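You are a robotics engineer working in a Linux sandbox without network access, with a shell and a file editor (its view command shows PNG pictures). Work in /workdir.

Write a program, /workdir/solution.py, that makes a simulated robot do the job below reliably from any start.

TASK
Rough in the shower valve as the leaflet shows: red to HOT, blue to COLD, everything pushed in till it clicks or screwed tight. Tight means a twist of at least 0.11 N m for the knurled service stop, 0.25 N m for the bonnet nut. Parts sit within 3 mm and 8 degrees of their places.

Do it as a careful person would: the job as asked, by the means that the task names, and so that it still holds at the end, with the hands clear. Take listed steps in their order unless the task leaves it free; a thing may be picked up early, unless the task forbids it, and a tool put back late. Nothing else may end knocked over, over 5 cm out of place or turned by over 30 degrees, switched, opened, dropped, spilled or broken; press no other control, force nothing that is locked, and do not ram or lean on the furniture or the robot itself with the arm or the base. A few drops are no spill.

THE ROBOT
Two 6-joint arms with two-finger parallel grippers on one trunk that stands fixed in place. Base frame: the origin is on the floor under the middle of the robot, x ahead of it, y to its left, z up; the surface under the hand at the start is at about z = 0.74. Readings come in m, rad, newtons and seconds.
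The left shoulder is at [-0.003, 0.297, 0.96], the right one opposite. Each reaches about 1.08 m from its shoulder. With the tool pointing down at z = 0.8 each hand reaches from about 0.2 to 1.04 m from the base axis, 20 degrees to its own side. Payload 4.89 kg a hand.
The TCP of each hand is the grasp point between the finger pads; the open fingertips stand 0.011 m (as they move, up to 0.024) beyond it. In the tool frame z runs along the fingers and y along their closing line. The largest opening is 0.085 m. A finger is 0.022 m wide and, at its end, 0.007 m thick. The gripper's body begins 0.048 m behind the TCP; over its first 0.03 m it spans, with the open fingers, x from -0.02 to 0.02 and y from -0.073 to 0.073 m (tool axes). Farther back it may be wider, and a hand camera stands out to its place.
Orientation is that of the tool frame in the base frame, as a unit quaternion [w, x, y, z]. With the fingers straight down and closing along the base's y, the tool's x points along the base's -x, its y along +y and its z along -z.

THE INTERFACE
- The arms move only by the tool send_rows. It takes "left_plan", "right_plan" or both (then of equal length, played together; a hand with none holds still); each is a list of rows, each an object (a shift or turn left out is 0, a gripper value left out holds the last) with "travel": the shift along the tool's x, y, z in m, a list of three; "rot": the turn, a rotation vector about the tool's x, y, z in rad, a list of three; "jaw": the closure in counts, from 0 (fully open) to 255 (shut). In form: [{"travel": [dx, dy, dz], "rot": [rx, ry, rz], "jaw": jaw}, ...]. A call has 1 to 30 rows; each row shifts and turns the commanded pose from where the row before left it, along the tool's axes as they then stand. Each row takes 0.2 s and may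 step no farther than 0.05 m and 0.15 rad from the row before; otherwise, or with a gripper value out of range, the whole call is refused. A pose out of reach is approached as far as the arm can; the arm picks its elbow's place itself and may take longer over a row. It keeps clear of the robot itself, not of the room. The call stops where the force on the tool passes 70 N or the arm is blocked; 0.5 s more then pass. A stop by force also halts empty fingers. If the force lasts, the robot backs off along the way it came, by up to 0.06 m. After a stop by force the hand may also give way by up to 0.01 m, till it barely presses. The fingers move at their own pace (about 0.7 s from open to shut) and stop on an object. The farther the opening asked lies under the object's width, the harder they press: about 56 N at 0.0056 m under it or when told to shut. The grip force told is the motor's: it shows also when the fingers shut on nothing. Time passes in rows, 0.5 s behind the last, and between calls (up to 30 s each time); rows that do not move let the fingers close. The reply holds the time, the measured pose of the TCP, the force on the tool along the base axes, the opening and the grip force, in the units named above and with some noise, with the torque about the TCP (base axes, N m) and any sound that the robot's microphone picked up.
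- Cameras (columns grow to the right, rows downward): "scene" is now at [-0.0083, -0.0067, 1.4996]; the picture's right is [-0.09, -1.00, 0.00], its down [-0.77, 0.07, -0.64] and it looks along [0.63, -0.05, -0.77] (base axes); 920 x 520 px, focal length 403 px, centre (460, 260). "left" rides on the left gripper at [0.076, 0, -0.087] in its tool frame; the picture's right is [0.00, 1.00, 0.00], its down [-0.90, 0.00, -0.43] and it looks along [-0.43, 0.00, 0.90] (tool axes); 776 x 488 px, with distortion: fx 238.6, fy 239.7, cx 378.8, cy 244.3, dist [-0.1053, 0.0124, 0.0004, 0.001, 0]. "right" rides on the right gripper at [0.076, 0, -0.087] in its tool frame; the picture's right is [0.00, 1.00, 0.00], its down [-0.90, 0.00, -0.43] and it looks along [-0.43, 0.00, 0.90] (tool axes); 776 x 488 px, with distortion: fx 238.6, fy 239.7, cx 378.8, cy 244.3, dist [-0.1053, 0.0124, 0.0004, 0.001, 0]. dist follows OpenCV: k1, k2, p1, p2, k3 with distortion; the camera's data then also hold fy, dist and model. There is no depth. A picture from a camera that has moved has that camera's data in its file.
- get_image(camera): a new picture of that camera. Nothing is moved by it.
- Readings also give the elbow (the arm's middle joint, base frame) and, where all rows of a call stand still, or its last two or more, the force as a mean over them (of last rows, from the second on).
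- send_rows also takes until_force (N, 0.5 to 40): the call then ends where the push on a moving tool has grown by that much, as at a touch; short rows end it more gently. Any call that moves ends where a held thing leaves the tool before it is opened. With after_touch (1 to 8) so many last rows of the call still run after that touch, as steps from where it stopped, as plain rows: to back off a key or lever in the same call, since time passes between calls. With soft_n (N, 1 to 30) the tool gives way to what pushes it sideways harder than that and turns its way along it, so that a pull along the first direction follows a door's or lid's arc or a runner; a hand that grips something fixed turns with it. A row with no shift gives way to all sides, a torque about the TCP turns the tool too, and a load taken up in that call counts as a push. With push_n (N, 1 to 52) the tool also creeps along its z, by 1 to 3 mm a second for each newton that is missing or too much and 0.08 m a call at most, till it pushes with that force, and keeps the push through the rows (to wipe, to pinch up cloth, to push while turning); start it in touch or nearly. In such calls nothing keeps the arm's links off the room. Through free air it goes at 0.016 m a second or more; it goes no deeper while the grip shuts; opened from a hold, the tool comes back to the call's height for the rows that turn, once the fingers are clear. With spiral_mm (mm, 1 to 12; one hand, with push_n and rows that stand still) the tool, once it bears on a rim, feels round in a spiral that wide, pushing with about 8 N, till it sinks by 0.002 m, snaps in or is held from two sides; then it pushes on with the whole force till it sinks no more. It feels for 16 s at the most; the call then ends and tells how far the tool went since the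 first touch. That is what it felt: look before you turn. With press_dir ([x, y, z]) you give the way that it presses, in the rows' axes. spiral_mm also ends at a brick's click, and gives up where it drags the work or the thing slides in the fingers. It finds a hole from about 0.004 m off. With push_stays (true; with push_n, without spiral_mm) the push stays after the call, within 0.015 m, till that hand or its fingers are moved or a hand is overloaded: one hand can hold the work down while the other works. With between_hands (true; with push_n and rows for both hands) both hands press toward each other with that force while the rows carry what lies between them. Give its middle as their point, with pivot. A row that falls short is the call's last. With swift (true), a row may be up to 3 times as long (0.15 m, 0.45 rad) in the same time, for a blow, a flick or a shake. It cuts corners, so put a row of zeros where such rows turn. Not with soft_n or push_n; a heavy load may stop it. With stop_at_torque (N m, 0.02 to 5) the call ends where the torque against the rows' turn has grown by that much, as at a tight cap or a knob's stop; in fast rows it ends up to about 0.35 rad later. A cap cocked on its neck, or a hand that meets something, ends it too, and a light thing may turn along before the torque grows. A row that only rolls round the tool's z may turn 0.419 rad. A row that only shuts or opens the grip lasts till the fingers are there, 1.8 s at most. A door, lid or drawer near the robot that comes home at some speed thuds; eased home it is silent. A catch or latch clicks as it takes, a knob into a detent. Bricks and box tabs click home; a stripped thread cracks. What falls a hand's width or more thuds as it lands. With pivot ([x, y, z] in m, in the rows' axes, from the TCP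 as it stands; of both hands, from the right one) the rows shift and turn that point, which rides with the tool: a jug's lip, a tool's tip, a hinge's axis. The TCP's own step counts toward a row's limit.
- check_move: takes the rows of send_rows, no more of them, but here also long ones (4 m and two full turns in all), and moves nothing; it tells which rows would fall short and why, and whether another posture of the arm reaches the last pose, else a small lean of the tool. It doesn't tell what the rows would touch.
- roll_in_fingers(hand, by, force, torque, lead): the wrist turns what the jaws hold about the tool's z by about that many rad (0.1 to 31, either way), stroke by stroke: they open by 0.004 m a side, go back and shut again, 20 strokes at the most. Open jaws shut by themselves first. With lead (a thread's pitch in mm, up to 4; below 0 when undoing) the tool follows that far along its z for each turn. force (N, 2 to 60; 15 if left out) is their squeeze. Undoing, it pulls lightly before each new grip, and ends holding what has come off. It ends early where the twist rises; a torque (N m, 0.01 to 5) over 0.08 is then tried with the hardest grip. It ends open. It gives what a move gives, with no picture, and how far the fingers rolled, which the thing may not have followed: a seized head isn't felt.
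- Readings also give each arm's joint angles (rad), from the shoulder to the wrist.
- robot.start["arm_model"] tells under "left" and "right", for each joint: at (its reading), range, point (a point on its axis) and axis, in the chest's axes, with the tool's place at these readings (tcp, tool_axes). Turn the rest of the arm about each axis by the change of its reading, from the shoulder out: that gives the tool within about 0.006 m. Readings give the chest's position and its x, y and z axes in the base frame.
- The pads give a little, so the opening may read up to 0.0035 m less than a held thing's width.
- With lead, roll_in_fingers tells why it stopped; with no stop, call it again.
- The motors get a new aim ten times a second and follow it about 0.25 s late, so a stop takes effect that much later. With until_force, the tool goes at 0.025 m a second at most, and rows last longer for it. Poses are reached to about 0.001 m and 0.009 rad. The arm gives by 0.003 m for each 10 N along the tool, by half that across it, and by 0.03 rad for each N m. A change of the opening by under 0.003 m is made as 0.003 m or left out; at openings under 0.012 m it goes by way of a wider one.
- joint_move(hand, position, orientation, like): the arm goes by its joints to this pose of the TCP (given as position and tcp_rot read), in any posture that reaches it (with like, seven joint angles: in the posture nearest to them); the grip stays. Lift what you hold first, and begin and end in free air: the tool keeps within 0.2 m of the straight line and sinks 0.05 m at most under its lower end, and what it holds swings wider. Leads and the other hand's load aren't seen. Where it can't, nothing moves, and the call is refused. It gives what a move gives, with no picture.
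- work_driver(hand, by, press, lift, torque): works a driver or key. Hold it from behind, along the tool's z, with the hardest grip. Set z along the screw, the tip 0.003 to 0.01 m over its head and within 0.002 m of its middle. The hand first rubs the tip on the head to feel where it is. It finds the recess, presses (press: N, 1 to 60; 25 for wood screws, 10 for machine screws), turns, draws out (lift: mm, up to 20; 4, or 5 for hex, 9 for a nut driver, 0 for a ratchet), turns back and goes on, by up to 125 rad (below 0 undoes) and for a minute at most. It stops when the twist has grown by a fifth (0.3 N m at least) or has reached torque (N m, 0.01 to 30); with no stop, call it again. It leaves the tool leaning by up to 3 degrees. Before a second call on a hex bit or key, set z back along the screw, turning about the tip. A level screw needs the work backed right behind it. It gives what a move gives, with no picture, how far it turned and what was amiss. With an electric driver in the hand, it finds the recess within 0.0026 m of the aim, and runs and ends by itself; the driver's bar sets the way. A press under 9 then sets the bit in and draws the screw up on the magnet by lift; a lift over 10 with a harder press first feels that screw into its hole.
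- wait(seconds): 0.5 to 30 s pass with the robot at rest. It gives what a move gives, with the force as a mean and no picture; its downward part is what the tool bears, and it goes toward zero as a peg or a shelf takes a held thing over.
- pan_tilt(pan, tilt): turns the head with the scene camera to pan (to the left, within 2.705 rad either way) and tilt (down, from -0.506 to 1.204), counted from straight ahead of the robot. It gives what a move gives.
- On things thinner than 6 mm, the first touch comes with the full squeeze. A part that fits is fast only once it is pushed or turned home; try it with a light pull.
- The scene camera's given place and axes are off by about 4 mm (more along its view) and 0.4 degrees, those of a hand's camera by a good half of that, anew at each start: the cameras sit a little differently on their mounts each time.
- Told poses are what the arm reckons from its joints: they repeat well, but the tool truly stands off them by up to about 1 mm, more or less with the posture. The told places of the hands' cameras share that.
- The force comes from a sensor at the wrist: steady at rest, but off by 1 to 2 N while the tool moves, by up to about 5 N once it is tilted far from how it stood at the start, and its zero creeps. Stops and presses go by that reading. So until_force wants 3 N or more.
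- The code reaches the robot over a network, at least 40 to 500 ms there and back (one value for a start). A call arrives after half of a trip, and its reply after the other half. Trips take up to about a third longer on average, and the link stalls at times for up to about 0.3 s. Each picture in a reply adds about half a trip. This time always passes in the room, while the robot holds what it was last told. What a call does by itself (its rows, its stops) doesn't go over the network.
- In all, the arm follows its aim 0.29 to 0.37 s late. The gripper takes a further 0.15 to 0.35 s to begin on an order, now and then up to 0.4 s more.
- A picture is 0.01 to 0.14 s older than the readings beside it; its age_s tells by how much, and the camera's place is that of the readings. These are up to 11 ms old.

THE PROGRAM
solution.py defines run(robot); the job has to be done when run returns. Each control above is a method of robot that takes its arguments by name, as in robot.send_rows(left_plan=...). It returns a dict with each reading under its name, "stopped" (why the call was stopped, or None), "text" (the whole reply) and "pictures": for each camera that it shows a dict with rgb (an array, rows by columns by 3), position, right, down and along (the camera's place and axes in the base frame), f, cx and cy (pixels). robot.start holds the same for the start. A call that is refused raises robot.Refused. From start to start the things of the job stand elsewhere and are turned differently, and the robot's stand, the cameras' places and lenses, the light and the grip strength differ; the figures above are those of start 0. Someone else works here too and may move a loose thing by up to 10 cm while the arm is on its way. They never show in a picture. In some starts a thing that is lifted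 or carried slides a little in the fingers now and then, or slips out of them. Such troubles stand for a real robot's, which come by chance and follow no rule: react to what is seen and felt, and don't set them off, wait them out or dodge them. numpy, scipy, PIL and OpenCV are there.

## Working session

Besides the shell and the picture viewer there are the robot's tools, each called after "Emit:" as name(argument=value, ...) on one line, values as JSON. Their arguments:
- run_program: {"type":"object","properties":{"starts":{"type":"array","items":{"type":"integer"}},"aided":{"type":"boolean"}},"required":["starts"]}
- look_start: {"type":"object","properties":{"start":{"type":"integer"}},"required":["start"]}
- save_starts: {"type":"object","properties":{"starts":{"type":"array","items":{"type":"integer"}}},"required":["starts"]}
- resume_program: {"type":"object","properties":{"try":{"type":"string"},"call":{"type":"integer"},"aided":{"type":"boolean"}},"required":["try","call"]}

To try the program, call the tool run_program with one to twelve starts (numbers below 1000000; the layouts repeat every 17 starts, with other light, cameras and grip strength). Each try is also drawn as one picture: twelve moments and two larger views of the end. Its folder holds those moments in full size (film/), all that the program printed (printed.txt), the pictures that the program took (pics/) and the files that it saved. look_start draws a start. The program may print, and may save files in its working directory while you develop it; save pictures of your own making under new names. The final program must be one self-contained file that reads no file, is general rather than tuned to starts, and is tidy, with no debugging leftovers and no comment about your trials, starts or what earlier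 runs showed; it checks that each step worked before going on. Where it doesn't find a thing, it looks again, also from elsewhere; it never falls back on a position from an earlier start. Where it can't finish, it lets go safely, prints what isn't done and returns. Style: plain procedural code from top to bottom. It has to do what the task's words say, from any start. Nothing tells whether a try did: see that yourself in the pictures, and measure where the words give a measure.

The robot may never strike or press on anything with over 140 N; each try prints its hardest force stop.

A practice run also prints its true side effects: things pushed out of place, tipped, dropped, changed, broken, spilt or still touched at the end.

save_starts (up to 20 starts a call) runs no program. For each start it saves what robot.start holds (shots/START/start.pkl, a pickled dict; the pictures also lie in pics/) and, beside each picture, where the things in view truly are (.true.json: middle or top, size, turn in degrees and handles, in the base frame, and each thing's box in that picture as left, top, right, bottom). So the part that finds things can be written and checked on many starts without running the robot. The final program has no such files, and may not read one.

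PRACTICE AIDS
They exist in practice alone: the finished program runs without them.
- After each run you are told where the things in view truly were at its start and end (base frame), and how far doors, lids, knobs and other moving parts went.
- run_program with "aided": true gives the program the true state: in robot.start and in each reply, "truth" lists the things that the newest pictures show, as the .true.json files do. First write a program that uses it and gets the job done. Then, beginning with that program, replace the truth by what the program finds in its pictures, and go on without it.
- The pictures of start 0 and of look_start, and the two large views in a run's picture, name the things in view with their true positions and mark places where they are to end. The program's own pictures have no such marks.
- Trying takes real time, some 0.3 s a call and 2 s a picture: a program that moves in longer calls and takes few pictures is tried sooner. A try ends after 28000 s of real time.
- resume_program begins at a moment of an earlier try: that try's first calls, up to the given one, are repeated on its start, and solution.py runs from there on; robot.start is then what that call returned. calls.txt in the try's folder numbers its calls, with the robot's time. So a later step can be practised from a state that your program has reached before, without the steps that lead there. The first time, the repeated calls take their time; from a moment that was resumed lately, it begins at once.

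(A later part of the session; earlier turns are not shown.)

```bash
cd /workdir/runs/002_start0; ls . pics; cut -c1-400 printed.txt | head -90; head -c 1200 calls.txt
```

```text
.:
calls.txt
film
film.png
pics
printed.txt
solution.py

pics:
000_left.json
000_left.png
000_right.json
000_right.png
000_scene.json
000_scene.png
005_left.json
005_left.png
007_left.json
007_left.png
009_left.json
009_left.png
012_left.json
012_left.png
014_left.json
014_left.png
016_left.json
016_left.png
018_left.json
018_left.png
022_left.json
022_left.png
024_left.json
024_left.png
027_left.json
027_left.png
029_left.json
029_left.png
033_left.json
033_left.png
037_left.json
037_left.png
042_left.json
042_left.png
goto err [ 0.1 -0.1 -0.7] [-0.004 -0.004  0.   ] [-0.963, -0.426, 0.0, 1.883, 1.456, 1.566, -0.963] 1.7
time_s: 1.7
left_position: [0.5607, 0.0128, 1.0613]
left_tcp_rot: [0.0, -0.001, 1.0, -0.001]
left_contact_force: [0.5, -0.3, 0.4]
left_moment: [0.04, 0.07, 0.0]
left_gripper_width: 0.0853
left_grasp_force: 0.1
left_joint angles: [0.473, 0.344, 0.0, 1.374, 1.717, 1.569, 0.475]
left_elbow: [0.184, 0.3491, 1.36]
right_position: [0.3501, -0.6001, 1.1493]
right_tcp_rot: [0.002, 0.0, 1.0, 0.002]
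right_contact_force: [0.5, 0.0, 0.6]
right_moment: [0.0, 0.08, 0.0]
right_gripper_width: 0.0853
right_grasp_force: 0.0
right_joint angles: [-0.963, -0.426, 0.0, 1.883, 1.456, 1.566, -0.963]
right_elbow: [-0.0348, -0.2718, 1.3468]
right joints allow a turn about the tool's z of: [4.014, -2.094]
chest position: [-0.0001, -0.0001, 0.9599]
chest axes: [[1.0, -0.0001, 0.0], [0.0001, 1.0, 0.0], [0.0, 0.0, 1.0]]
head pan, tilt: [-0.086, 0.881]
dict_keys(['stopped', 'text', 'time_s', 'left_position', 'left_tcp_rot', 'left_contact_force', 'left_moment', 'left_gripper_width', 'left_grasp_force', 'left_joint angles', 'left_elbow', 'right_position', 'right_tcp_rot', 'right_contact_force', 'right_moment', 'right_gripper_width', 'right_grasp_force', 'right_joint angles', 'right_elbow', "right joints allow a turn about the tool's z of", 'chest 
goto err [-10.3  17.1   0.6] [-0.0053 -0.002  -0.0646] [0.625, 1.126, 0.0, 0.054, 1.185, 1.576, -0.166] 4.0
goto err [-0.4  0.  -0.3] [-0.0029  0.0011 -0.005 ] [0.581, 1.038, 0.0, 1.1, 3.245, 1.319, 3.026] 9.4
goto err [ 0.4  0.1 -0.3] [-0.0032 -0.0007  0.0023] [0.482, 1.358, 0.0, 0.48, 2.93, 1.234, 2.969] 11.4
goto err [ 0.2 -0.2  0.3] [ 0.0056  0.0018 -0.0018] [0.611, 1.293, 0.0, 0.616, 3.023, 1.358, 3.035] 12.9
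goto err [ 1.   0.7 -0.7] [-0.0015 -0.0079  0.032 ] [0.738, 1.286, 0.0, 0.628, 3.025, 1.464, 3.058] 14.8
goto err [ 8.6 -8.9 30.2] [-0.0052  0.0008  0.0274] [0.737, 1.286, 0.0, 0.717, 3.121, 1.459, 3.063] 16.1
goto err [-0.5 -0.4  0. ] [-0.0018 -0.0005  0.0084] [0.602, 1.297, 0.0, 0.777, 3.18, 1.342, 3.021] 17.7
goto err [ 0.2  0.6 -0.2] [-0.0016  0.0015 -0.002 ] [0.469, 1.346, 0.0, 0.668, 3.105, 1.223, 2.969] 19.2
taken
dict_keys(['stopped', 'text', 'taken', 'truth', 'pictures'])
goto err [ 181.1  -30.  -172.7] [-1.5921  0.0145  2.5815] [0.49, 1.299, 0.0, 0.74, 3.126, 1.312, 3.063] 20.6
goto err [ 152.6 -116.8  -62.6] [-1.6209 -0.042   2.6334] [0.49, 1.299, 0.0, 0.74, 3.126, 1.312, 3.061] 21.6
goto err [ 152.4 -115.8   27.3] [-1.6209 -0.042   2.6334] [0.49, 1.297, 0.0, 0.745, 3.129, 1.311, 3.061] 22.9
goto err [-1.  -0.5  1.3] [-0.0003 -0.0045 -0.0009] [0.469, 0.874, 0.0, 1.058, 1.936, 1.576, 1.257] 26.7
goto err [25.  26.6  0.9] [-0.004  -0.0017  1.3823] [0.518, 0.86, 0.0, 1.087, 1.948, 1.567, 3.063] 30.4
goto err [-71.7 -71.  -48.8] [0.4803 0.5708 1.3213] [0.513, 0.866, 0.0, 1.075, 1.932, 1.564, 3.058] 31.6
goto err [-84.7 -82.9  31.1] [0.4784 0.5635 1.3123] [0.51, 0.869, 0.0, 1.066, 1.92, 1.559, 3.063] 32.5
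goto err [-69.4 -67.8 -48.9] [0.4717 0.5514 1.3136] [0.504, 0.871, 0.0, 1.063, 1.913, 1.548, 3.058] 33.6
goto err [ 72.2 -65.6 -47.8] [1.0328 0.0506 2.7481] [0.497, 0.867, 0.0, 1.063, 1.906, 1.536, 3.06] 34.6
goto err [ 86.7 -79.1  31.2] [1.0328 0.0506 2.7481] [0.497, 0.867, 0.0, 1.066, 1.909, 1.536, 3.058] 35.5
goto err [ 72.5 -63.9 -48.4] [1.0311 0.0386 2.7364] [0.492, 0.867, 0.0, 1.066, 1.904, 1.525, 3.063] 36.7
goto err [ 0.2 -0.8  0.5] [ 0.001  -0.0011  0.007 ] [0.838, 0.908, 0.0, 1.009, 1.873, 2.272, 1.63] 40.2
goto err [-0.4  0.3 -0.7] [ 0.0048 -0.0005 -0.0011] [0.862, 1.0, 0.0, 1.044, 1.986, 2.269, 1.669] 41.6
goto err [-0.3  0.6  1. ] [-0.0022  0.0002 -0.0072] [0.836, 0.906, 0.0, 1.009, 1.869, 2.269, 1.644] 43.1
[{'name': 'valve cartridge', 'centre': [0.81, -0.219, 0.78], 'size': [0.036, 0.032, 0.08], 'yaw': -3.0, 'tilt': 0, 'foot_top_z': [0.74, 0.82]}, {'name': 'red supply tail', 'centre': [0.709, 0.124, 0.748], 'size': [0.015, 0.015, 0.106], 'yaw': 157.0, 'tilt': 90, 'foot_top_z': [0.74, 0.755]}, {'name': 'red test cap', 'centre': [0.756, 0.225, 0.752], 'size': [0.024, 0.024, 0.028], 'yaw': 102.0, 'tilt
1 1.7 s send_rows
2 4.0 s send_rows
3 9.4 s send_rows
4 9.5 s get_image
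5 11.4 s send_rows
6 11.5 s get_image
7 12.9 s send_rows
8 13.1 s get_image
9 14.8 s send_rows
10 14.9 s get_image
11 16.1 s send_rows
12 16.3 s get_image
13 17.7 s send_rows
14 17.8 s get_image
15 19.2 s send_rows
16 19.4 s get_image
17 20.6 s send_rows
18 21.6 s send_rows
19 21.7 s get_image
20 22.9 s send_rows
21 23.1 s get_image
22 26.7 s send_rows
23 26.8 s get_image
24 30.4 s send_rows
25 30.5 s get_image
26 31.6 s send_rows
27 32.5 s send_rows
28 32.6 s get_image
29 33.6 s send_rows
30 34.6 s send_rows
31 35.5 s send_rows
32 35.6 s get_image
33 36.7 s send_rows
34 40.2 s send_rows
35 41.6 s send_rows
36 41.7 s get_image
37 43.1 s send_rows
```

```bash
cd /workdir; cat > w/m.py <<'E'
import sys
from PIL import Image
# usage: m.py out cols scale crop(l,t,r,b or -) files...
out,cols,sc,crop=sys.argv[1],int(sys.argv[2]),float(sys.argv[3]),sys.argv[4]
ims=[]
for f in sys.argv[5:]:
    c=crop
    if ':' in f: f,c=f.split(':')
    im=Image.open(f).convert('RGB')
    if c!='-': im=im.crop(tuple(map(int,c.split(','))))
    ims.append(im.resize((int(im.width*sc),int(im.height*sc)),Image.BICUBIC if sc>1 else Image.LANCZOS))
w=max(i.width for i in ims);h=max(i.height for i in ims)
W=Image.new('RGB',(w*min(cols,len(ims)),h*((len(ims)+cols-1)//cols)))
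for i,im in enumerate(ims): W.paste(im,((i%cols)*w,(i//cols)*h))
W.save(out);print(W.size)
E
P=runs/002_start0/pics; python3 w/m.py w/a.png 2 1 - $P/005_left.png $P/007_left.png $P/009_left.png $P/012_left.png
```

```text
(1552, 976)
```

View /workdir/w/a.png

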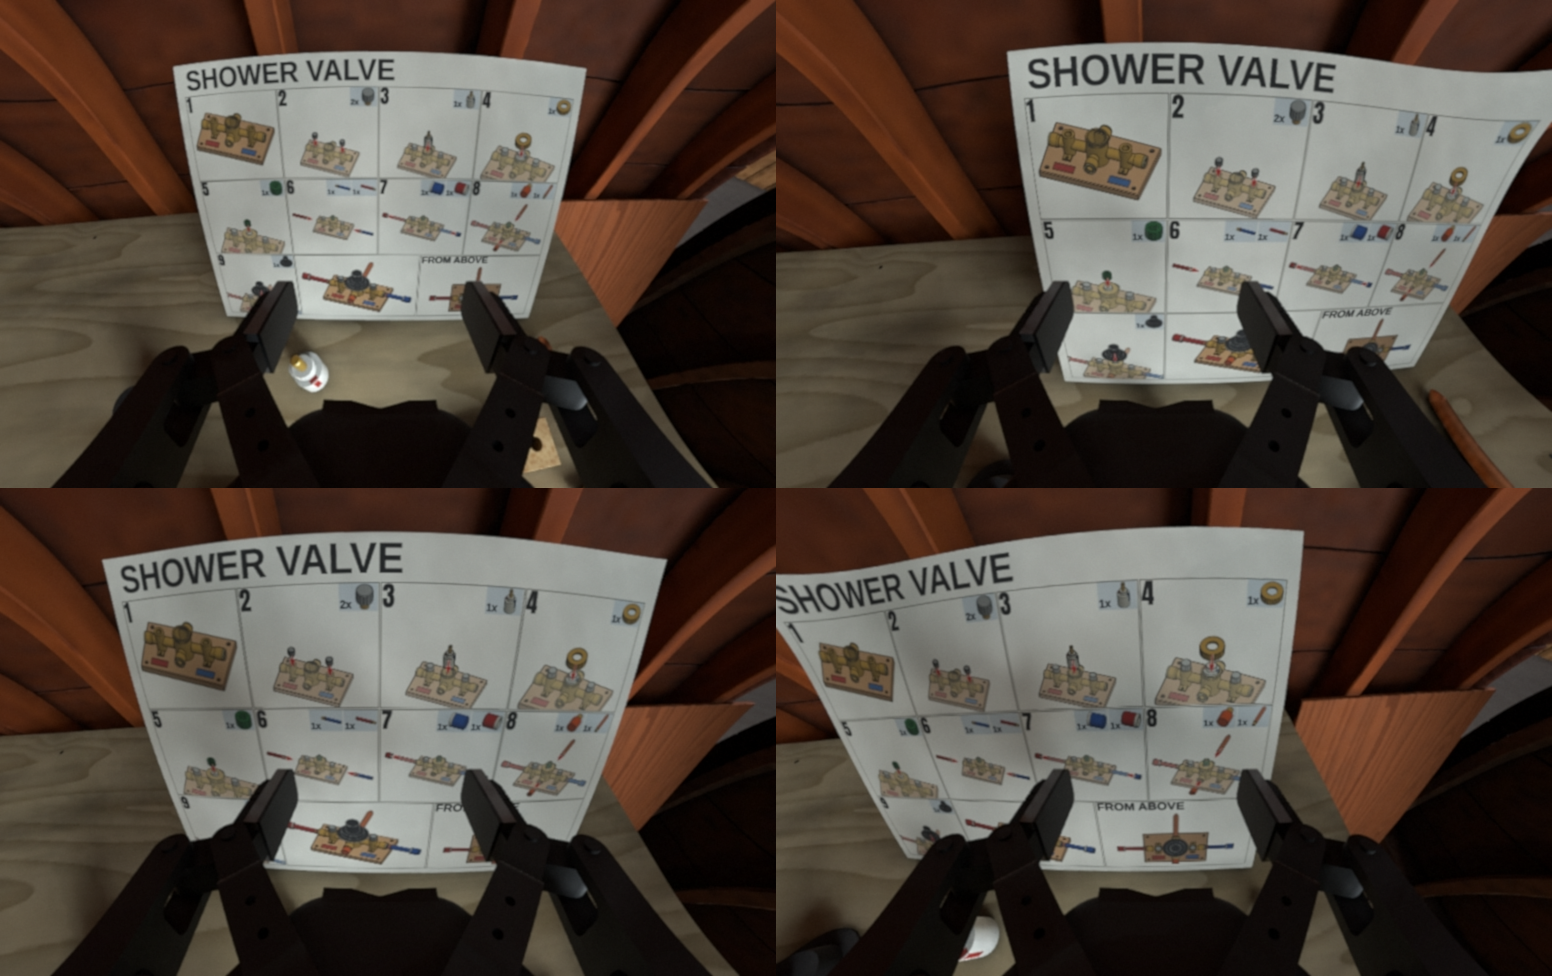

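```bash
cd /workdir; P=runs/002_start0/pics; python3 w/m.py w/a.png 2 1.6 140,0,640,340 $P/027_left.png $P/029_left.png $P/042_left.png $P/016_left.png
```

```text
(1600, 1088)
```

View /workdir/w/a.png

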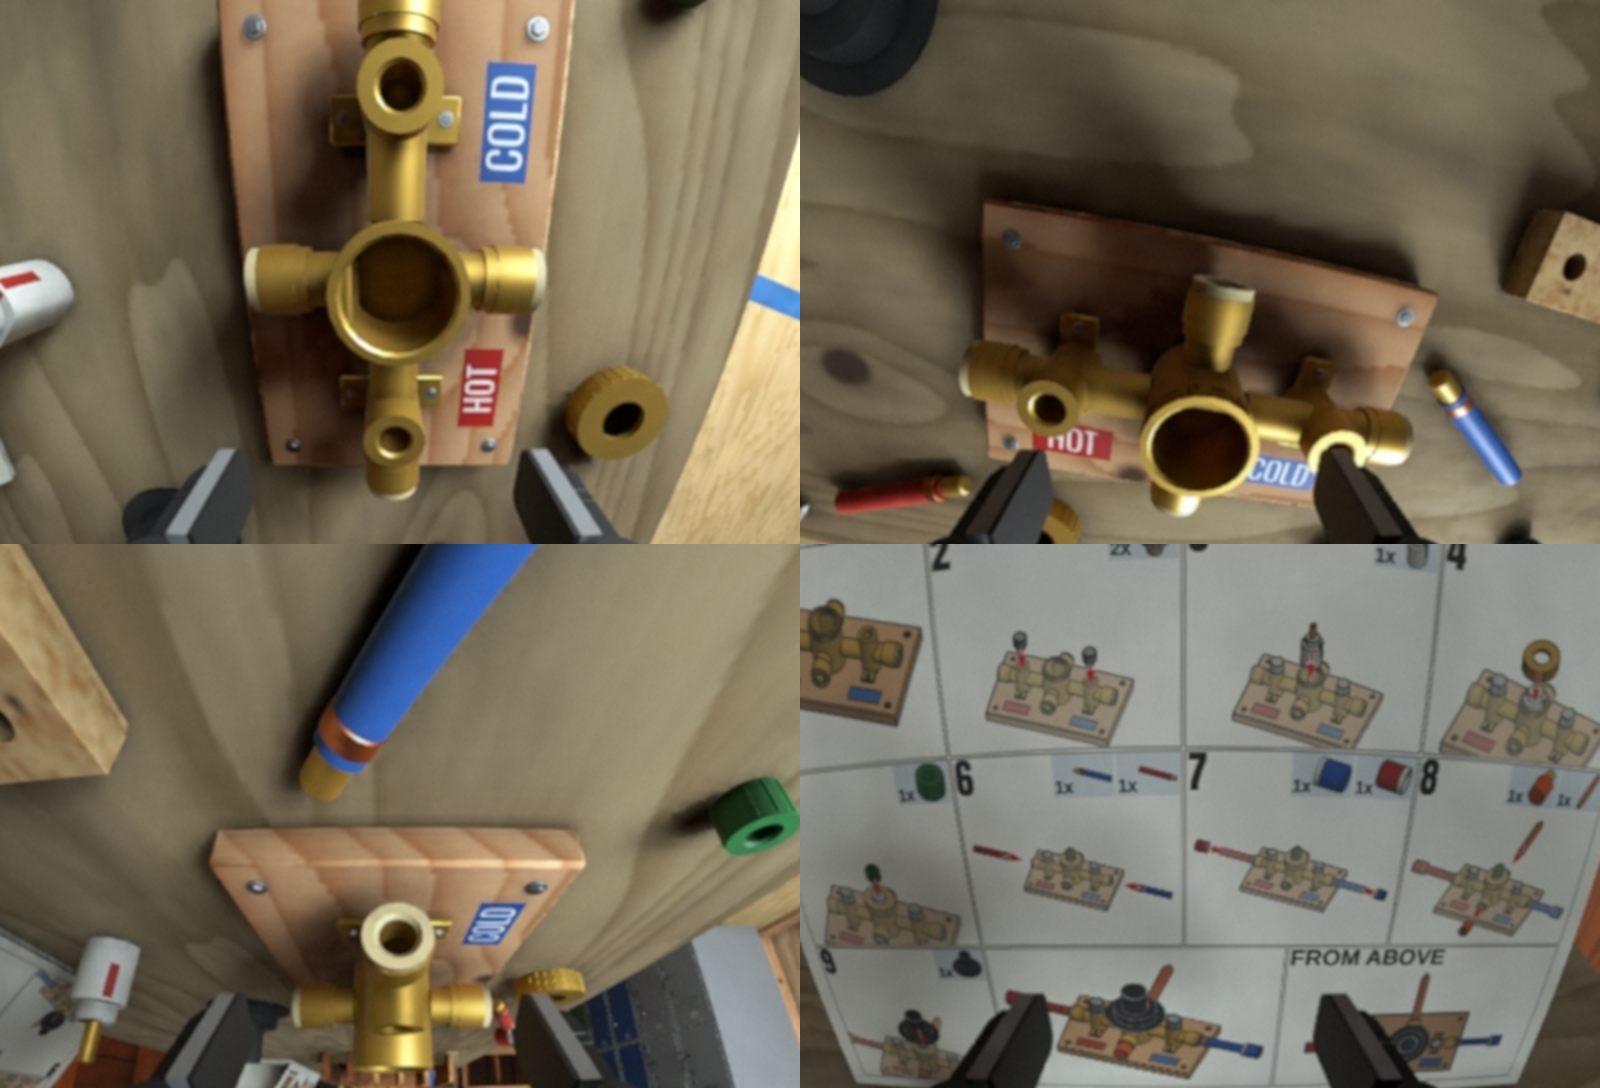

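```bash
cd /workdir; cat > w/lib0.py <<'E'
import numpy as np, cv2, pickle, time
from scipy.spatial.transform import Rotation as Rot
S={}
UP=np.array([0,0,1.])
def qR(q): return Rot.from_quat([q[1],q[2],q[3],q[0]]).as_matrix()
def rv(v): return Rot.from_rotvec(np.array(v,float)).as_matrix()
def unit(v): v=np.array(v,float); return v/np.linalg.norm(v)
def hd(a): return np.array([np.cos(a),np.sin(a),0.])
def pose(h):
    r=S['r']; return np.array(r[h+'_position']), qR(r[h+'_tcp_rot'])
def call(name,**k):
    r=getattr(S['robot'],name)(**k)
    S['n']+=1
    if 'left_position' in r: S['r']=r
    if 'truth' in r: S['truth']=r['truth']
    return r
def frame(z,x):
    z=unit(z);x=np.array(x,float);x=unit(x-z*(x@z))
    return np.c_[x,np.cross(z,x),z]
def down(yaw,tilt=0): return frame([0,0,-1],-hd(yaw))@rv([0,tilt,0])
M=np.diag([1.,-1,1])
def ik(h,p,R):
    if h=='right': p=M@p;R=M@R@M
    z=R[:,2]
    P=p-0.242*z-[0.06,0.42,0.96]
    r=np.hypot(P[0],P[1])
    if r<0.2: return None
    psi=np.arctan2(P[1],P[0])+np.arcsin(0.134/r)
    er=hd(psi);el=np.cross(UP,er)
    q6=np.arccos(-z@el); phi=np.arctan2(-z@er,-z[2])
    a=np.cos(phi)*er-np.sin(phi)*UP
    W=P-0.1*a; u,v=W@er,W[2]
    c=(u*u+v*v-0.425**2-0.392**2)/(2*0.425*0.392)
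    if abs(c)>1: return None
    q4=np.arccos(c); q2=np.arctan2(u,v)-np.arctan2(0.392*np.sin(q4),0.425+0.392*c)
    q7=np.arctan2(np.cross(z,a)@R[:,0],-a@R[:,0])
    return np.array([-psi,q2,0,q4,q2+q4-phi,q6,q7])
def ok(h,p,R):
    q=ik(h,np.array(p,float),R)
    return q is not None and 0.2<q[3]<2.75 and abs(q[6])<2.98 and 0.3<q[5]<2.84 and -1.0<q[4]<4.6
def rows_to(h,path,jaw=None,start=None):
    p0,R0=start or pose(h); rows=[]
    for p,R in path:
        row={'travel':(R0.T@(p-p0)).tolist(),'rot':Rot.from_matrix(R0.T@R).as_rotvec().tolist()}
        if jaw is not None: row['jaw']=jaw
        rows.append(row);p0,R0=p,R
    return rows
def goto(h,p,R,jaw=None,step=0.045,rstep=0.13,quiet=True,**k):
    p0,R0=pose(h); p=np.array(p,float)
    qa,qb=ik(h,p0,R0),ik(h,p,R)
    big=qa is not None and qb is not None and abs(qa[6]-qb[6])>1
    v=Rot.from_matrix(R0.T@R).as_rotvec()
    n=max(1,int(np.ceil(max(np.linalg.norm(p-p0)/step,np.linalg.norm(v)/rstep))))
    while True:
        path=[]
        for i in range(1,n+1):
            t=i/n;pi=p0+(p-p0)*t
            if big:
                Ri=frame(R0[:,2]*(1-t)+R[:,2]*t,[0.3,0.9,0.01]);q=ik(h,pi,Ri)
                if q is None: q=ql
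                ql=q
                Ri=Ri@rv([0,0,(qa[6]*(1-t)+qb[6]*t-q[6])*(-1 if h=='left' else 1)])
            else: Ri=R0@rv(v*t)
            path.append((pi,Ri))
        rows=rows_to(h,path,jaw)
        if max(np.linalg.norm(r['rot']) for r in rows)<0.148 or n>150: break
        n+=2
    for i in range(0,n,30):
        r=call('send_rows',**{h+'_plan':rows[i:i+30]},**k)
        if r['stopped']: print('stopped',r['stopped']);break
    p1,R1=pose(h)
    if not quiet or (np.linalg.norm(p1-p)>0.003 and not k): print(S['n'],'goto err',np.round((p1-p)*1000,1),np.round(Rot.from_matrix(R.T@R1).as_rotvec(),4),r['time_s'])
    return r
def snap(h,name):
    r=call('get_image',camera=h); pic=dict(r['pictures'][h]); pic['tool']=pose(h) if h!='scene' else None
    pic['truth']=r.get('truth')
    if h!='scene': pic['width']=S['r'][h+'_gripper_width']
    pickle.dump(pic,open(name+'.pkl','wb')); return pic
def thing(n,i=0): return [t for t in S['truth'] if t['name']==n][i]
def init(robot):
    S['robot']=robot;S['r']=robot.start;S['n']=0;S['truth']=robot.start.get('truth')
    np.set_printoptions(suppress=True,precision=4,linewidth=150)
E
cat w/lib0.py > solution.py; cat >> solution.py <<'E'
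def run(robot):
    init(robot)
    T=list(S['truth'])
    print(ik('left',*pose('left')),S['r']['left_joint angles'],ik('right',*pose('right')),S['r']['right_joint angles'])
    goto('left',[0.35,0.55,1.1],down(0))
    h='right'
    p=np.array([0.55,-0.2,0.95]);R=down(0.5)
    goto(h,p,R,quiet=False)
    for i in range(2):
        call('wait',seconds=0.5); print('w',(pose(h)[0]-p)*1000,S['r']['right_tcp_rot'])
    for i in range(3):
        call('send_rows',right_plan=[{}]); print('z',(pose(h)[0]-p)*1000,S['r']['right_tcp_rot'])
    for d in [1,1,1,1,1,-1,-1,-1,-1,-1]:
        call('send_rows',right_plan=[{'travel':[0,0,0.0003*d]}]); print('s',(pose(h)[0]-p)*1000,S['r']['right_tcp_rot'])
    for i in range(3): goto(h,p,R,quiet=False)
    def view(name,c,yaws,tilt,dist,zmin):
        for yaw in yaws:
            R=down(yaw,tilt)
            d=np.array([0,0,1.]) if tilt==0 else unit([-0.25,0,0.97])
            p=c-R@(d*dist+[0.076,0,-0.087]); p[2]=max(p[2],zmin)
            hi=np.array([p[0],p[1],0.9])
            if ok(h,p,R) and ok(h,hi,R):
                goto(h,hi,R);goto(h,p,R);snap(h,name);goto(h,hi,R);return
        print('no view',name)
    for t in T:
        n=t['name'].split()[-1]+t['name'][0]+str(int(t['yaw']))
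        if 'leaf' in n or t['name'].startswith('red'): continue
        c=np.array(t['centre']);top=t['foot_top_z'][1]
        a=np.arctan2(c[1]+0.085,c[0]-0.68)
        ys=[a+d for d in [0,0.6,-0.6,1.2,-1.2,1.8,-1.8]]
        view(n+'_top',c,ys,0,0.1,top+0.025)
        view(n+'_side',c,[a+1.57,a-1.57]+ys,-0.75,0.09,top+0.03)
    v=np.array([0.68,-0.085,0.79])
    for i,yaw in enumerate([-0.785,0.785,2.356,-2.2]):
        view(f'v{i}_top',v,[yaw,yaw+0.3,yaw-0.3],0,0.1,0.85)
        view(f'v{i}_side',v-hd(yaw)*(0.04 if i%2 else 0),[yaw,yaw+0.3,yaw-0.3],-0.7 if i!=2 else -0.4,0.13,0.85)
E
```

```text
(no output)
```

Emit:
run_program(starts=[0], aided=true)

```text
start 0: the program ran to its end; ended at 229 s after 143 calls; force stops 0; side effects: none; picture: runs/003_start0/film.png
truly, at the start (base frame, m): valve cartridge middle [0.81, -0.219, 0.78], turned -3.0 degrees; red supply tail middle [0.709, 0.124, 0.748], turned 157.0 degrees; red test cap middle [0.756, 0.225, 0.752], turned 102.0 degrees; knurled service stop middle [0.379, -0.323, 0.751], turned -46.0 degrees; blue supply tail middle [0.538, -0.214, 0.748], turned -77.0 degrees; blue test cap middle [0.396, -0.219, 0.752], turned -21.0 degrees; knurled service stop middle [0.502, -0.314, 0.751], turned 16.0 degrees; copper riser middle [0.576, -0.4, 0.748], turned 45.0 degrees; blanking plug middle [0.413, -0.119, 0.752], turned -111.0 degrees; bonnet nut middle [0.631, 0.062, 0.748], turned -56.0 degrees; limit ring middle [0.487, -0.089, 0.748], turned -177.0 degrees; plaster guard middle [0.909, -0.064, 0.768], turned 120.0 degrees; drilled block middle [0.598, -0.3, 0.75], turned -135.0 degrees; leaflet middle [0.86, -0.393, 0.873], turned -139.0 degrees
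truly, at the end (base frame, m): valve cartridge middle [0.81, -0.219, 0.78], turned -3.0 degrees; red supply tail middle [0.709, 0.124, 0.748], turned 157.0 degrees; red test cap middle [0.756, 0.225, 0.752], turned 102.0 degrees; knurled service stop middle [0.379, -0.323, 0.751], turned -46.0 degrees; blue supply tail middle [0.538, -0.214, 0.748], turned -77.0 degrees; blue test cap middle [0.396, -0.219, 0.752], turned -21.0 degrees; knurled service stop middle [0.502, -0.314, 0.751], turned 16.0 degrees; copper riser middle [0.576, -0.4, 0.748], turned 45.0 degrees; blanking plug middle [0.413, -0.119, 0.752], turned -111.0 degrees; bonnet nut middle [0.631, 0.062, 0.748], turned -56.0 degrees; limit ring middle [0.487, -0.089, 0.748], turned -177.0 degrees; plaster guard middle [0.909, -0.064, 0.768], turned 120.0 degrees; drilled block middle [0.598, -0.3, 0.75], turned -135.0 degrees; leaflet middle [0.86, -0.393, 0.873], turned -139.0 degrees
[0.4729 0.3436 0.     1.373  1.7175 1.569  0.4749] [0.473, 0.344, 0.0, 1.374, 1.717, 1.571, 0.475] [-0.4315 -0.1587  0.      1.8965  1.736   1.5716 -0.4315] [-0.433, -0.159, 0.0, 1.897, 1.737, 1.571, -0.433]
2 goto err [-0.5  0.4 -0.9] [ 0.0009  0.0044 -0.003 ] 5.5
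w [-0.4  0.  -0.6] [-0.001, -0.248, 0.969, 0.0]
w [-0.4  0.  -0.7] [-0.001, -0.248, 0.969, 0.0]
z [-0.4  0.  -0.7] [-0.001, -0.248, 0.969, 0.0]
z [-0.4  0.  -0.7] [-0.001, -0.248, 0.969, 0.0]
z [-0.4  0.  -0.7] [-0.001, -0.248, 0.969, 0.0]
s [-0.4  0.  -0.7] [-0.001, -0.248, 0.969, 0.0]
s [-0.4  0.  -0.7] [-0.001, -0.248, 0.969, 0.0]
s [-0.3  0.  -1.5] [-0.001, -0.248, 0.969, 0.0]
s [-0.3  0.  -1.4] [-0.001, -0.248, 0.969, 0.0]
s [-0.3  0.  -1.5] [-0.001, -0.248, 0.969, 0.0]
s [-0.3  0.  -1.5] [-0.001, -0.248, 0.969, 0.0]
s [-0.3  0.  -1.4] [-0.001, -0.248, 0.969, 0.0]
s [-0.3  0.  -1.5] [-0.001, -0.248, 0.969, 0.0]
s [-0.3 -0.1 -0.6] [-0.001, -0.248, 0.969, 0.0]
s [-0.3 -0.1 -0.6] [-0.001, -0.248, 0.969, 0.0]
18 goto err [-0.5 -0.1  0.4] [-0.0005  0.0019 -0.0011] 20.9
19 goto err [ 0.7 -0.2 -0.4] [ 0.0034 -0.0053 -0.0011] 21.9
20 goto err [-0.2 -0.2  0.6] [-0.0005  0.0019 -0.0011] 22.8
```

```bash
cd /workdir; ls runs/003_start0; cat > w/v.py <<'E'
import numpy as np, cv2, pickle, sys
def proj(pic,P):
    P=np.asarray(P,float)-pic['position']
    z=P@pic['along'];x=P@pic['right']/z;y=P@pic['down']/z
    if 'dist' in pic:
        k1,k2,p1,p2,k3=pic['dist'];r2=x*x+y*y;g=1+k1*r2+k2*r2*r2
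        x,y=x*g+2*p1*x*y+p2*(r2+2*x*x),y*g+p1*(r2+2*y*y)+2*p2*x*y
    return np.stack([pic['f']*x+pic['cx'],pic.get('fy',pic['f'])*y+pic['cy']],-1)
def facing(pic,c,half,n,up=(0,0,1)):
    c=np.array(c,float);d=c-pic['position'];d/=np.linalg.norm(d)
    r=np.cross(d,up) if abs(d[2])<0.95 else np.cross(d,[1,0,0]);r/=np.linalg.norm(r);dn=np.cross(d,r)
    g=np.linspace(-half,half,n);P=c+g[None,:,None]*r+g[:,None,None]*dn
    uv=proj(pic,P).astype(np.float32)
    return cv2.remap(pic['rgb'],uv[...,0],uv[...,1],cv2.INTER_CUBIC)
def load(f): return pickle.load(open(f,'rb'))
def grid(ims,cols,out='/workdir/w/a.png'):
    h=max(i.shape[0] for i in ims);w=max(i.shape[1] for i in ims)
    W=np.zeros((h*((len(ims)+cols-1)//cols),w*min(cols,len(ims)),3),np.uint8)
    for i,im in enumerate(ims): W[i//cols*h:i//cols*h+im.shape[0],i%cols*w:i%cols*w+im.shape[1]]=im
    cv2.imwrite(out,W[...,::-1]);print(W.shape)
E
cd w; python3 -c "
from v import *
import glob
ims=[]
for f in sorted(glob.glob('../runs/003_start0/*_top.pkl')):
    n=f.split('/')[-1][:-8]
    if n[0]=='v' or n=='stopk16': continue
    for s in ['top','side']:
        pic=load(f.replace('_top','_'+s))
        t=[t for t in pic['truth'] if t['name'].split()[-1]+t['name'][0]+str(int(t['yaw']))==n][0]
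        im=facing(pic,t['centre'],max(t['size'])*0.7,256)
        ims.append(np.clip(255*(im/255.)**0.75,0,255).astype(np.uint8))
grid(ims,6)
"
```

```text
blockd-135_side.pkl
blockd-135_top.pkl
calls.txt
capb-21_side.pkl
capb-21_top.pkl
cartridgev-3_side.pkl
cartridgev-3_top.pkl
film
film.png
guardp120_side.pkl
guardp120_top.pkl
nutb-56_side.pkl
nutb-56_top.pkl
pics
plugb-111_side.pkl
plugb-111_top.pkl
printed.txt
ringl-177_side.pkl
ringl-177_top.pkl
riserc45_side.pkl
riserc45_top.pkl
solution.py
stopk-46_side.pkl
stopk-46_top.pkl
stopk16_side.pkl
stopk16_top.pkl
tailb-77_side.pkl
tailb-77_top.pkl
v0_side.pkl
v0_top.pkl
v1_side.pkl
v1_top.pkl
v2_side.pkl
v2_top.pkl
v3_side.pkl
v3_top.pkl
(1024, 1536, 3)
```

View /workdir/w/a.png

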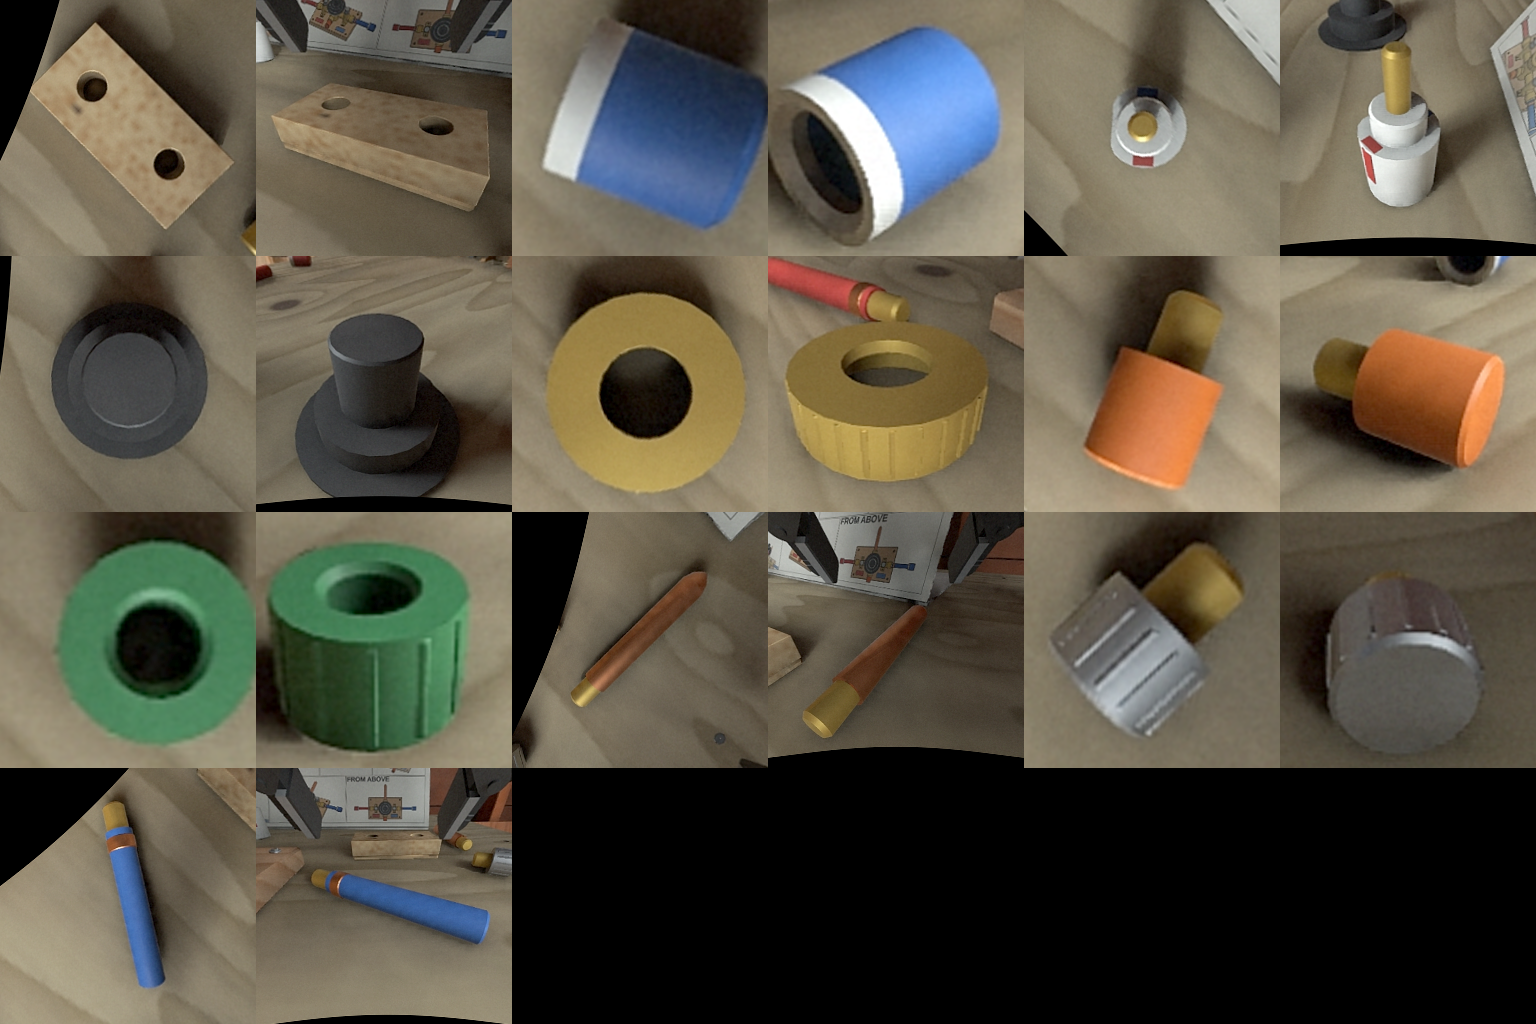

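```bash
cd /workdir/w; python3 -c "
from v import *
ims=[]
for n in ['v0_top','v1_top','v2_top','v0_side','v1_side','v3_side']:
    pic=load('../runs/003_start0/'+n+'.pkl')
    ims.append(pic['rgb'][0:380,120:640])
grid(ims,3)
"
```

```text
(760, 1560, 3)
```

View /workdir/w/a.png

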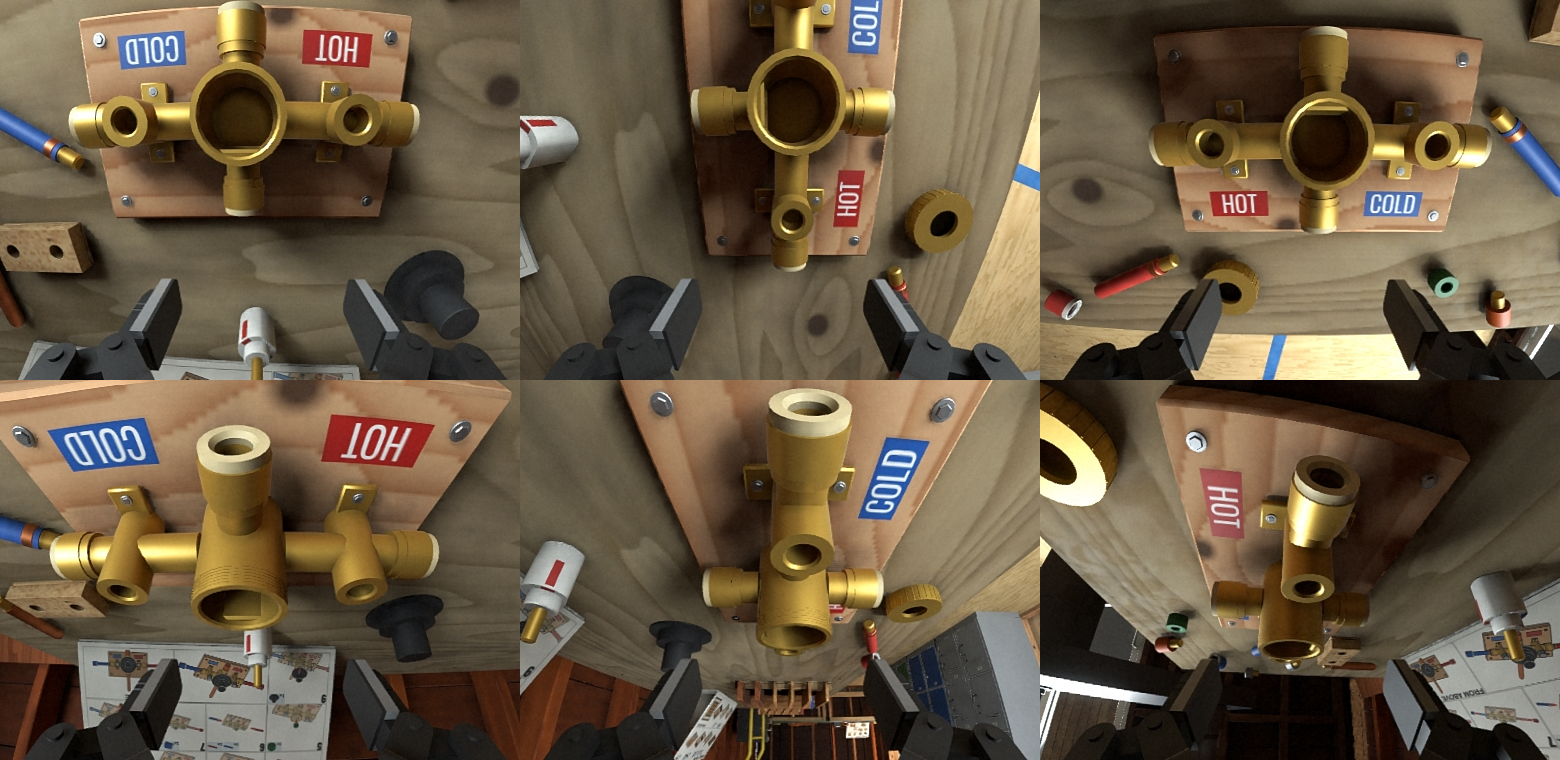

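```bash
cd /workdir/w; cat >> v.py <<'E'
from scipy.spatial.transform import Rotation as Rot
from scipy.optimize import least_squares
np.set_printoptions(suppress=True,precision=4,linewidth=160)
def norm_xy(pic,uv):
    K=np.array([[pic['f'],0,pic['cx']],[0,pic.get('fy',pic['f']),pic['cy']],[0,0,1]])
    return cv2.undistortPointsIter(np.asarray(uv,float).reshape(-1,1,2),K,pic.get('dist',np.zeros(5)),None,None,(1,50,0))[:,0]
def axes(pic): return np.c_[pic['right'],pic['down'],pic['along']]
def corrected(pic,c):
    A=axes(pic);q=dict(pic);q['position']=pic['position']+A@c[:3];A=A@Rot.from_rotvec(c[3:6]).as_matrix()
    q['right'],q['down'],q['along']=A.T;return q
def onplane(pic,xy,z):
    d=np.c_[xy,np.ones(len(xy))]@axes(pic).T
    return pic['position']+d*((z-pic['position'][2])/d[:,2])[:,None]
def ortho(pic,c,half,res,z,yaw=0,half2=None):
    g=np.arange(-half,half,res);g2=g if half2 is None else np.arange(-half2,half2,res);ex=np.array([np.cos(yaw),np.sin(yaw),0]);ey=np.array([np.sin(yaw),-np.cos(yaw),0])
    P=np.array([c[0],c[1],z])+g[None,:,None]*ex+g2[:,None,None]*ey
    uv=proj(pic,P).astype(np.float32)
    D=P-pic['position'];uv[(D@pic['along'])<0.4*np.linalg.norm(D,axis=-1)]=-9
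    return cv2.remap(pic['rgb'],uv[...,0],uv[...,1],cv2.INTER_CUBIC),uv
def table_matches(pics,z=0.74):
    O=[];sift=cv2.SIFT_create(contrastThreshold=0.02)
    for pic in pics:
        c=onplane(pic,np.array([[0,-0.4]]),z)[0]
        im,uv=ortho(pic,c,0.2,0.0005,z)
        g=np.log(im.astype(np.float32).mean(2)+10);g=np.clip(128+400*(g-cv2.GaussianBlur(g,(0,0),15)),0,255).astype(np.uint8)
        m=((uv[...,0]>10)&(uv[...,0]<766)&(uv[...,1]>10)&(uv[...,1]<265)).astype(np.uint8)
        kp,de=sift.detectAndCompute(g,cv2.erode(m,np.ones((31,31))))
        pt=np.array([k.pt for k in kp]);W=np.c_[c[0]-0.2+pt[:,0]*0.0005,c[1]+0.2-pt[:,1]*0.0005,np.full(len(pt),z)]
        O.append((W,de,norm_xy(pic,proj(pic,W))))
    M=[]
    for i in range(len(O)):
        for j in range(i):
            ms=cv2.BFMatcher(crossCheck=True).match(O[i][1],O[j][1])
            a=np.array([m.queryIdx for m in ms]);b=np.array([m.trainIdx for m in ms])
            k=np.linalg.norm(O[i][0][a]-O[j][0][b],axis=1)<0.009
            if k.sum()>8: M.append((i,j,O[i][2][a[k]],O[j][2][b[k]]))
    return M
E
cat > cal.py <<'E'
from v import *
import glob
fs=sorted(glob.glob('../runs/003_start0/*.pkl'));pics=[load(f) for f in fs]
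M=table_matches(pics);print(len(M),sum(len(m[2]) for m in M))
def res(c):
    Q=[corrected(p,c) for p in pics]
    if len(c)>7:
        for q,d in zip(Q,c[7:].reshape(-1,3)): q['position']=q['position']+d
    return np.r_[np.concatenate([(onplane(Q[i],a,0.74+c[6])-onplane(Q[j],b,0.74+c[6]))[:,:2].ravel() for i,j,a,b in M]),c[7:]*0.5]*1000
s=least_squares(res,np.zeros(7),loss='soft_l1',f_scale=0.3,x_scale=1e-3)
s=least_squares(res,s.x,loss='cauchy',f_scale=0.3,x_scale=1e-3);print(s.x*1000,np.median(abs(s.fun)))
np.save('cal003.npy',s.x)
s=least_squares(res,np.r_[s.x,np.zeros(3*len(pics))],loss='cauchy',f_scale=0.3,x_scale=1e-3,max_nfev=30);print(s.x[:7]*1000,np.median(abs(s.fun)))
print((s.x[7:].reshape(-1,3)*1000).std(0));print((s.x[7:].reshape(-1,3)*1000)[-8:].T)
E
python3 cal.py
```

```text
87 2974
[-2.9377  0.7349 -0.0945 -0.5245  1.8623 -0.0523  0.0168] 0.8338013469715161
[  47.2861 -175.419   179.6608    0.337     3.8799   -0.9783 -106.5256] 0.004020042753363762
[123.4731 112.3427  43.0018]
[[ -72.9626  -26.9426   20.8864   41.2461  -56.5292  -71.9053 -118.9085 -135.4262]
 [-113.8291 -161.2478  -64.8486  -47.4344    6.2823   20.4556  -85.8561 -106.4823]
 [  -0.5445  -66.0032    0.0524  -65.5609  -16.1278  -65.1586    0.0119  -65.6189]]
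```

```bash
cd /workdir/w; cat > cal.py <<'E'
from v import *
import glob
fs=sorted(glob.glob('../runs/003_start0/*.pkl'));pics=[load(f) for f in fs]
M0=table_matches(pics);M=[]
for i,j,a,b in M0:
    A,B=onplane(pics[i],a,0.74)[:,:2]*1000,onplane(pics[j],b,0.74)[:,:2]*1000
    H,k=cv2.estimateAffinePartial2D(A,B,ransacReprojThreshold=0.8);k=k.ravel()>0
    if k.sum()>10 and abs(H[0,0]-1)<0.03 and abs(H[0,1])<0.02: M.append((i,j,a[k],b[k]))
print(len(M),sum(len(m[2]) for m in M))
def res(c):
    Q=[corrected(p,c) for p in pics]
    if len(c)>7:
        for q,d in zip(Q,c[7:].reshape(-1,3)): q['position']=q['position']+d
    return np.r_[np.concatenate([(proj(Q[j],onplane(Q[i],a,0.74+c[6]))-proj(Q[j],onplane(Q[j],b,0.74+c[6]))).ravel() for i,j,a,b in M]),c[7:]*2000]
s=least_squares(res,np.zeros(7),loss='soft_l1',f_scale=0.3,x_scale=1e-3)
s=least_squares(res,s.x,loss='cauchy',f_scale=0.5,x_scale=1e-3);print(s.x*1000,np.median(abs(s.fun)))
np.save('cal003.npy',s.x)
Q=[corrected(p,s.x) for p in pics]
for i,j,a,b in M:
    if len(a)>25: print(fs[i][19:],fs[j][19:],len(a),np.median(onplane(Q[i],a,0.74+s.x[6])-onplane(Q[j],b,0.74+s.x[6]),0)[:2]*1000)
s=least_squares(res,np.r_[s.x,np.zeros(3*len(pics))],loss='cauchy',f_scale=0.5,x_scale=1e-3,max_nfev=30);print(s.x[:7]*1000,np.median(abs(s.fun)))
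print((s.x[7:].reshape(-1,3)*1000).std(0));print((s.x[7:].reshape(-1,3)*1000)[-8:].T)
for p in pics[:6]: print(p['age_s'],p['tool'][1].T@(p['position']-p['tool'][0])*1000, p['tool'][1].T@p['along'])
E
python3 cal.py
```

```text
15 816
[-2.6275  0.9554  0.2544  1.2085  0.9507 -1.0579 -0.3561] 0.30919320391058136
v1_top.pkl v0_top.pkl 82 [ 0.1876 -0.1298]
v2_top.pkl v0_top.pkl 166 [-0.0217 -0.1235]
v2_top.pkl v1_top.pkl 116 [-0.1568 -0.0914]
v3_top.pkl v0_top.pkl 113 [-0.1557 -0.1578]
v3_top.pkl v1_top.pkl 105 [-0.3238  0.0721]
v3_top.pkl v2_top.pkl 104 [-0.1284  0.23  ]
[-2.5557  0.6587  0.4069  0.1567  3.4588 -5.8005 -0.3192] 0.2237984094377623
[0.1771 0.217  0.2044]
[[-0.1388  0.085  -0.1351  0.0867 -0.4176  0.2658 -0.      0.1601]
 [-0.0474 -0.0763  0.0789 -0.0408 -0.6173  0.273  -0.      0.1373]
 [ 1.0353  0.0422  0.2923  0.2095 -0.0893 -0.0478  0.     -0.2325]]
0.017 [ 75.0781   0.6382 -87.295 ] [-0.4303 -0.0014  0.9026]
0.043 [ 74.9596   0.3267 -87.4154] [-0.431   0.0001  0.9024]
0.019 [ 74.8642   0.7506 -87.5934] [-0.4305 -0.0004  0.9026]
0.022 [ 74.7883   0.7426 -87.5564] [-0.4318  0.0007  0.902 ]
0.026 [ 75.0112   0.2553 -87.219 ] [-0.4286 -0.0001  0.9035]
0.019 [ 74.6734   0.5338 -86.7373] [-0.4298 -0.0011  0.9029]
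```

```bash
cd /workdir/w; cat > tri.py <<'E'
from v import *
c=np.load('cal003.npy')
N=['v0_top','v1_top','v2_top','v0_side','v1_side','v3_side']
P=[corrected(load('../runs/003_start0/'+n+'.pkl'),c) for n in N]
def tri(*pts):
    A=np.zeros((3,3));b=np.zeros(3);L=[]
    for x,y in pts:
        pic=P[int(y//380)*3+int(x//520)];xy=norm_xy(pic,[x%520+120,y%380])[0]
        d=axes(pic)@[*xy,1];d/=np.linalg.norm(d);Q=np.eye(3)-np.outer(d,d);A+=Q;b+=Q@pic['position'];L.append((Q,pic['position']))
    X=np.linalg.solve(A,b);return X
C=tri((238,107),(795,102),(1328,142),(239,608));print(C)
H=tri((355,119),(792,219),(1212,145),(363,591),(1308,588));K=tri((124,120),(1437,147),(121,591),(802,553))
u=H-K;yaw=np.arctan2(u[1],u[0]);print(np.degrees(yaw));R=Rot.from_rotvec([0,0,yaw]).as_matrix()
def L(X): return np.round((X-[C[0],C[1],0.74])@R*1000,1)
print(L(H),L(K))
print('hot',L(tri((302,32),(863,170),(1268,216),(330,416))),L(tri((369,67),(833,226),(1210,191),(416,468))))
print('cold',L(tri((185,31),(1364,217),(159,419),(887,519))),L(tri((120,68),(1423,191),(68,472),(881,438))))
print('screws',L(tri((100,40),(1433,216),(23,436),(942,410))),L(tri((366,201),(721,241),(1177,56),(1430,480))))
print('board',L(tri((116,217),(1483,36))),L(tri((379,216),(707,255),(1154,33))),L(tri((412,16),(868,255),(1186,231))))
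print('port',L(tri((233,443),(893,112),(1319,230))),L(tri((810,405),(72,124),(1488,146))),L(tri((1326,473),(416,123),(1151,146))))
E
python3 tri.py
```

```text
[ 0.6669 -0.0885  0.8166]
44.796610482903894
[59.7 -0.6 65.9] [-60.4  -0.6  65.9]
hot [37.4 54.1 18.1] [82.4 35.2 18.6]
cold [-36.   54.1  17.6] [-82.5  34.4  19.7]
screws [-94.8  53.8  19. ] [ 94.7 -56.4  17.6]
board [-77.5 -54.6  63.3] [ 83.  -53.5  64.9] [105.7  66.4  22.1]
port [ 0.1 56.7 46.7] [-103.4   -1.1   49.4] [104.8   0.5  46.4]
```

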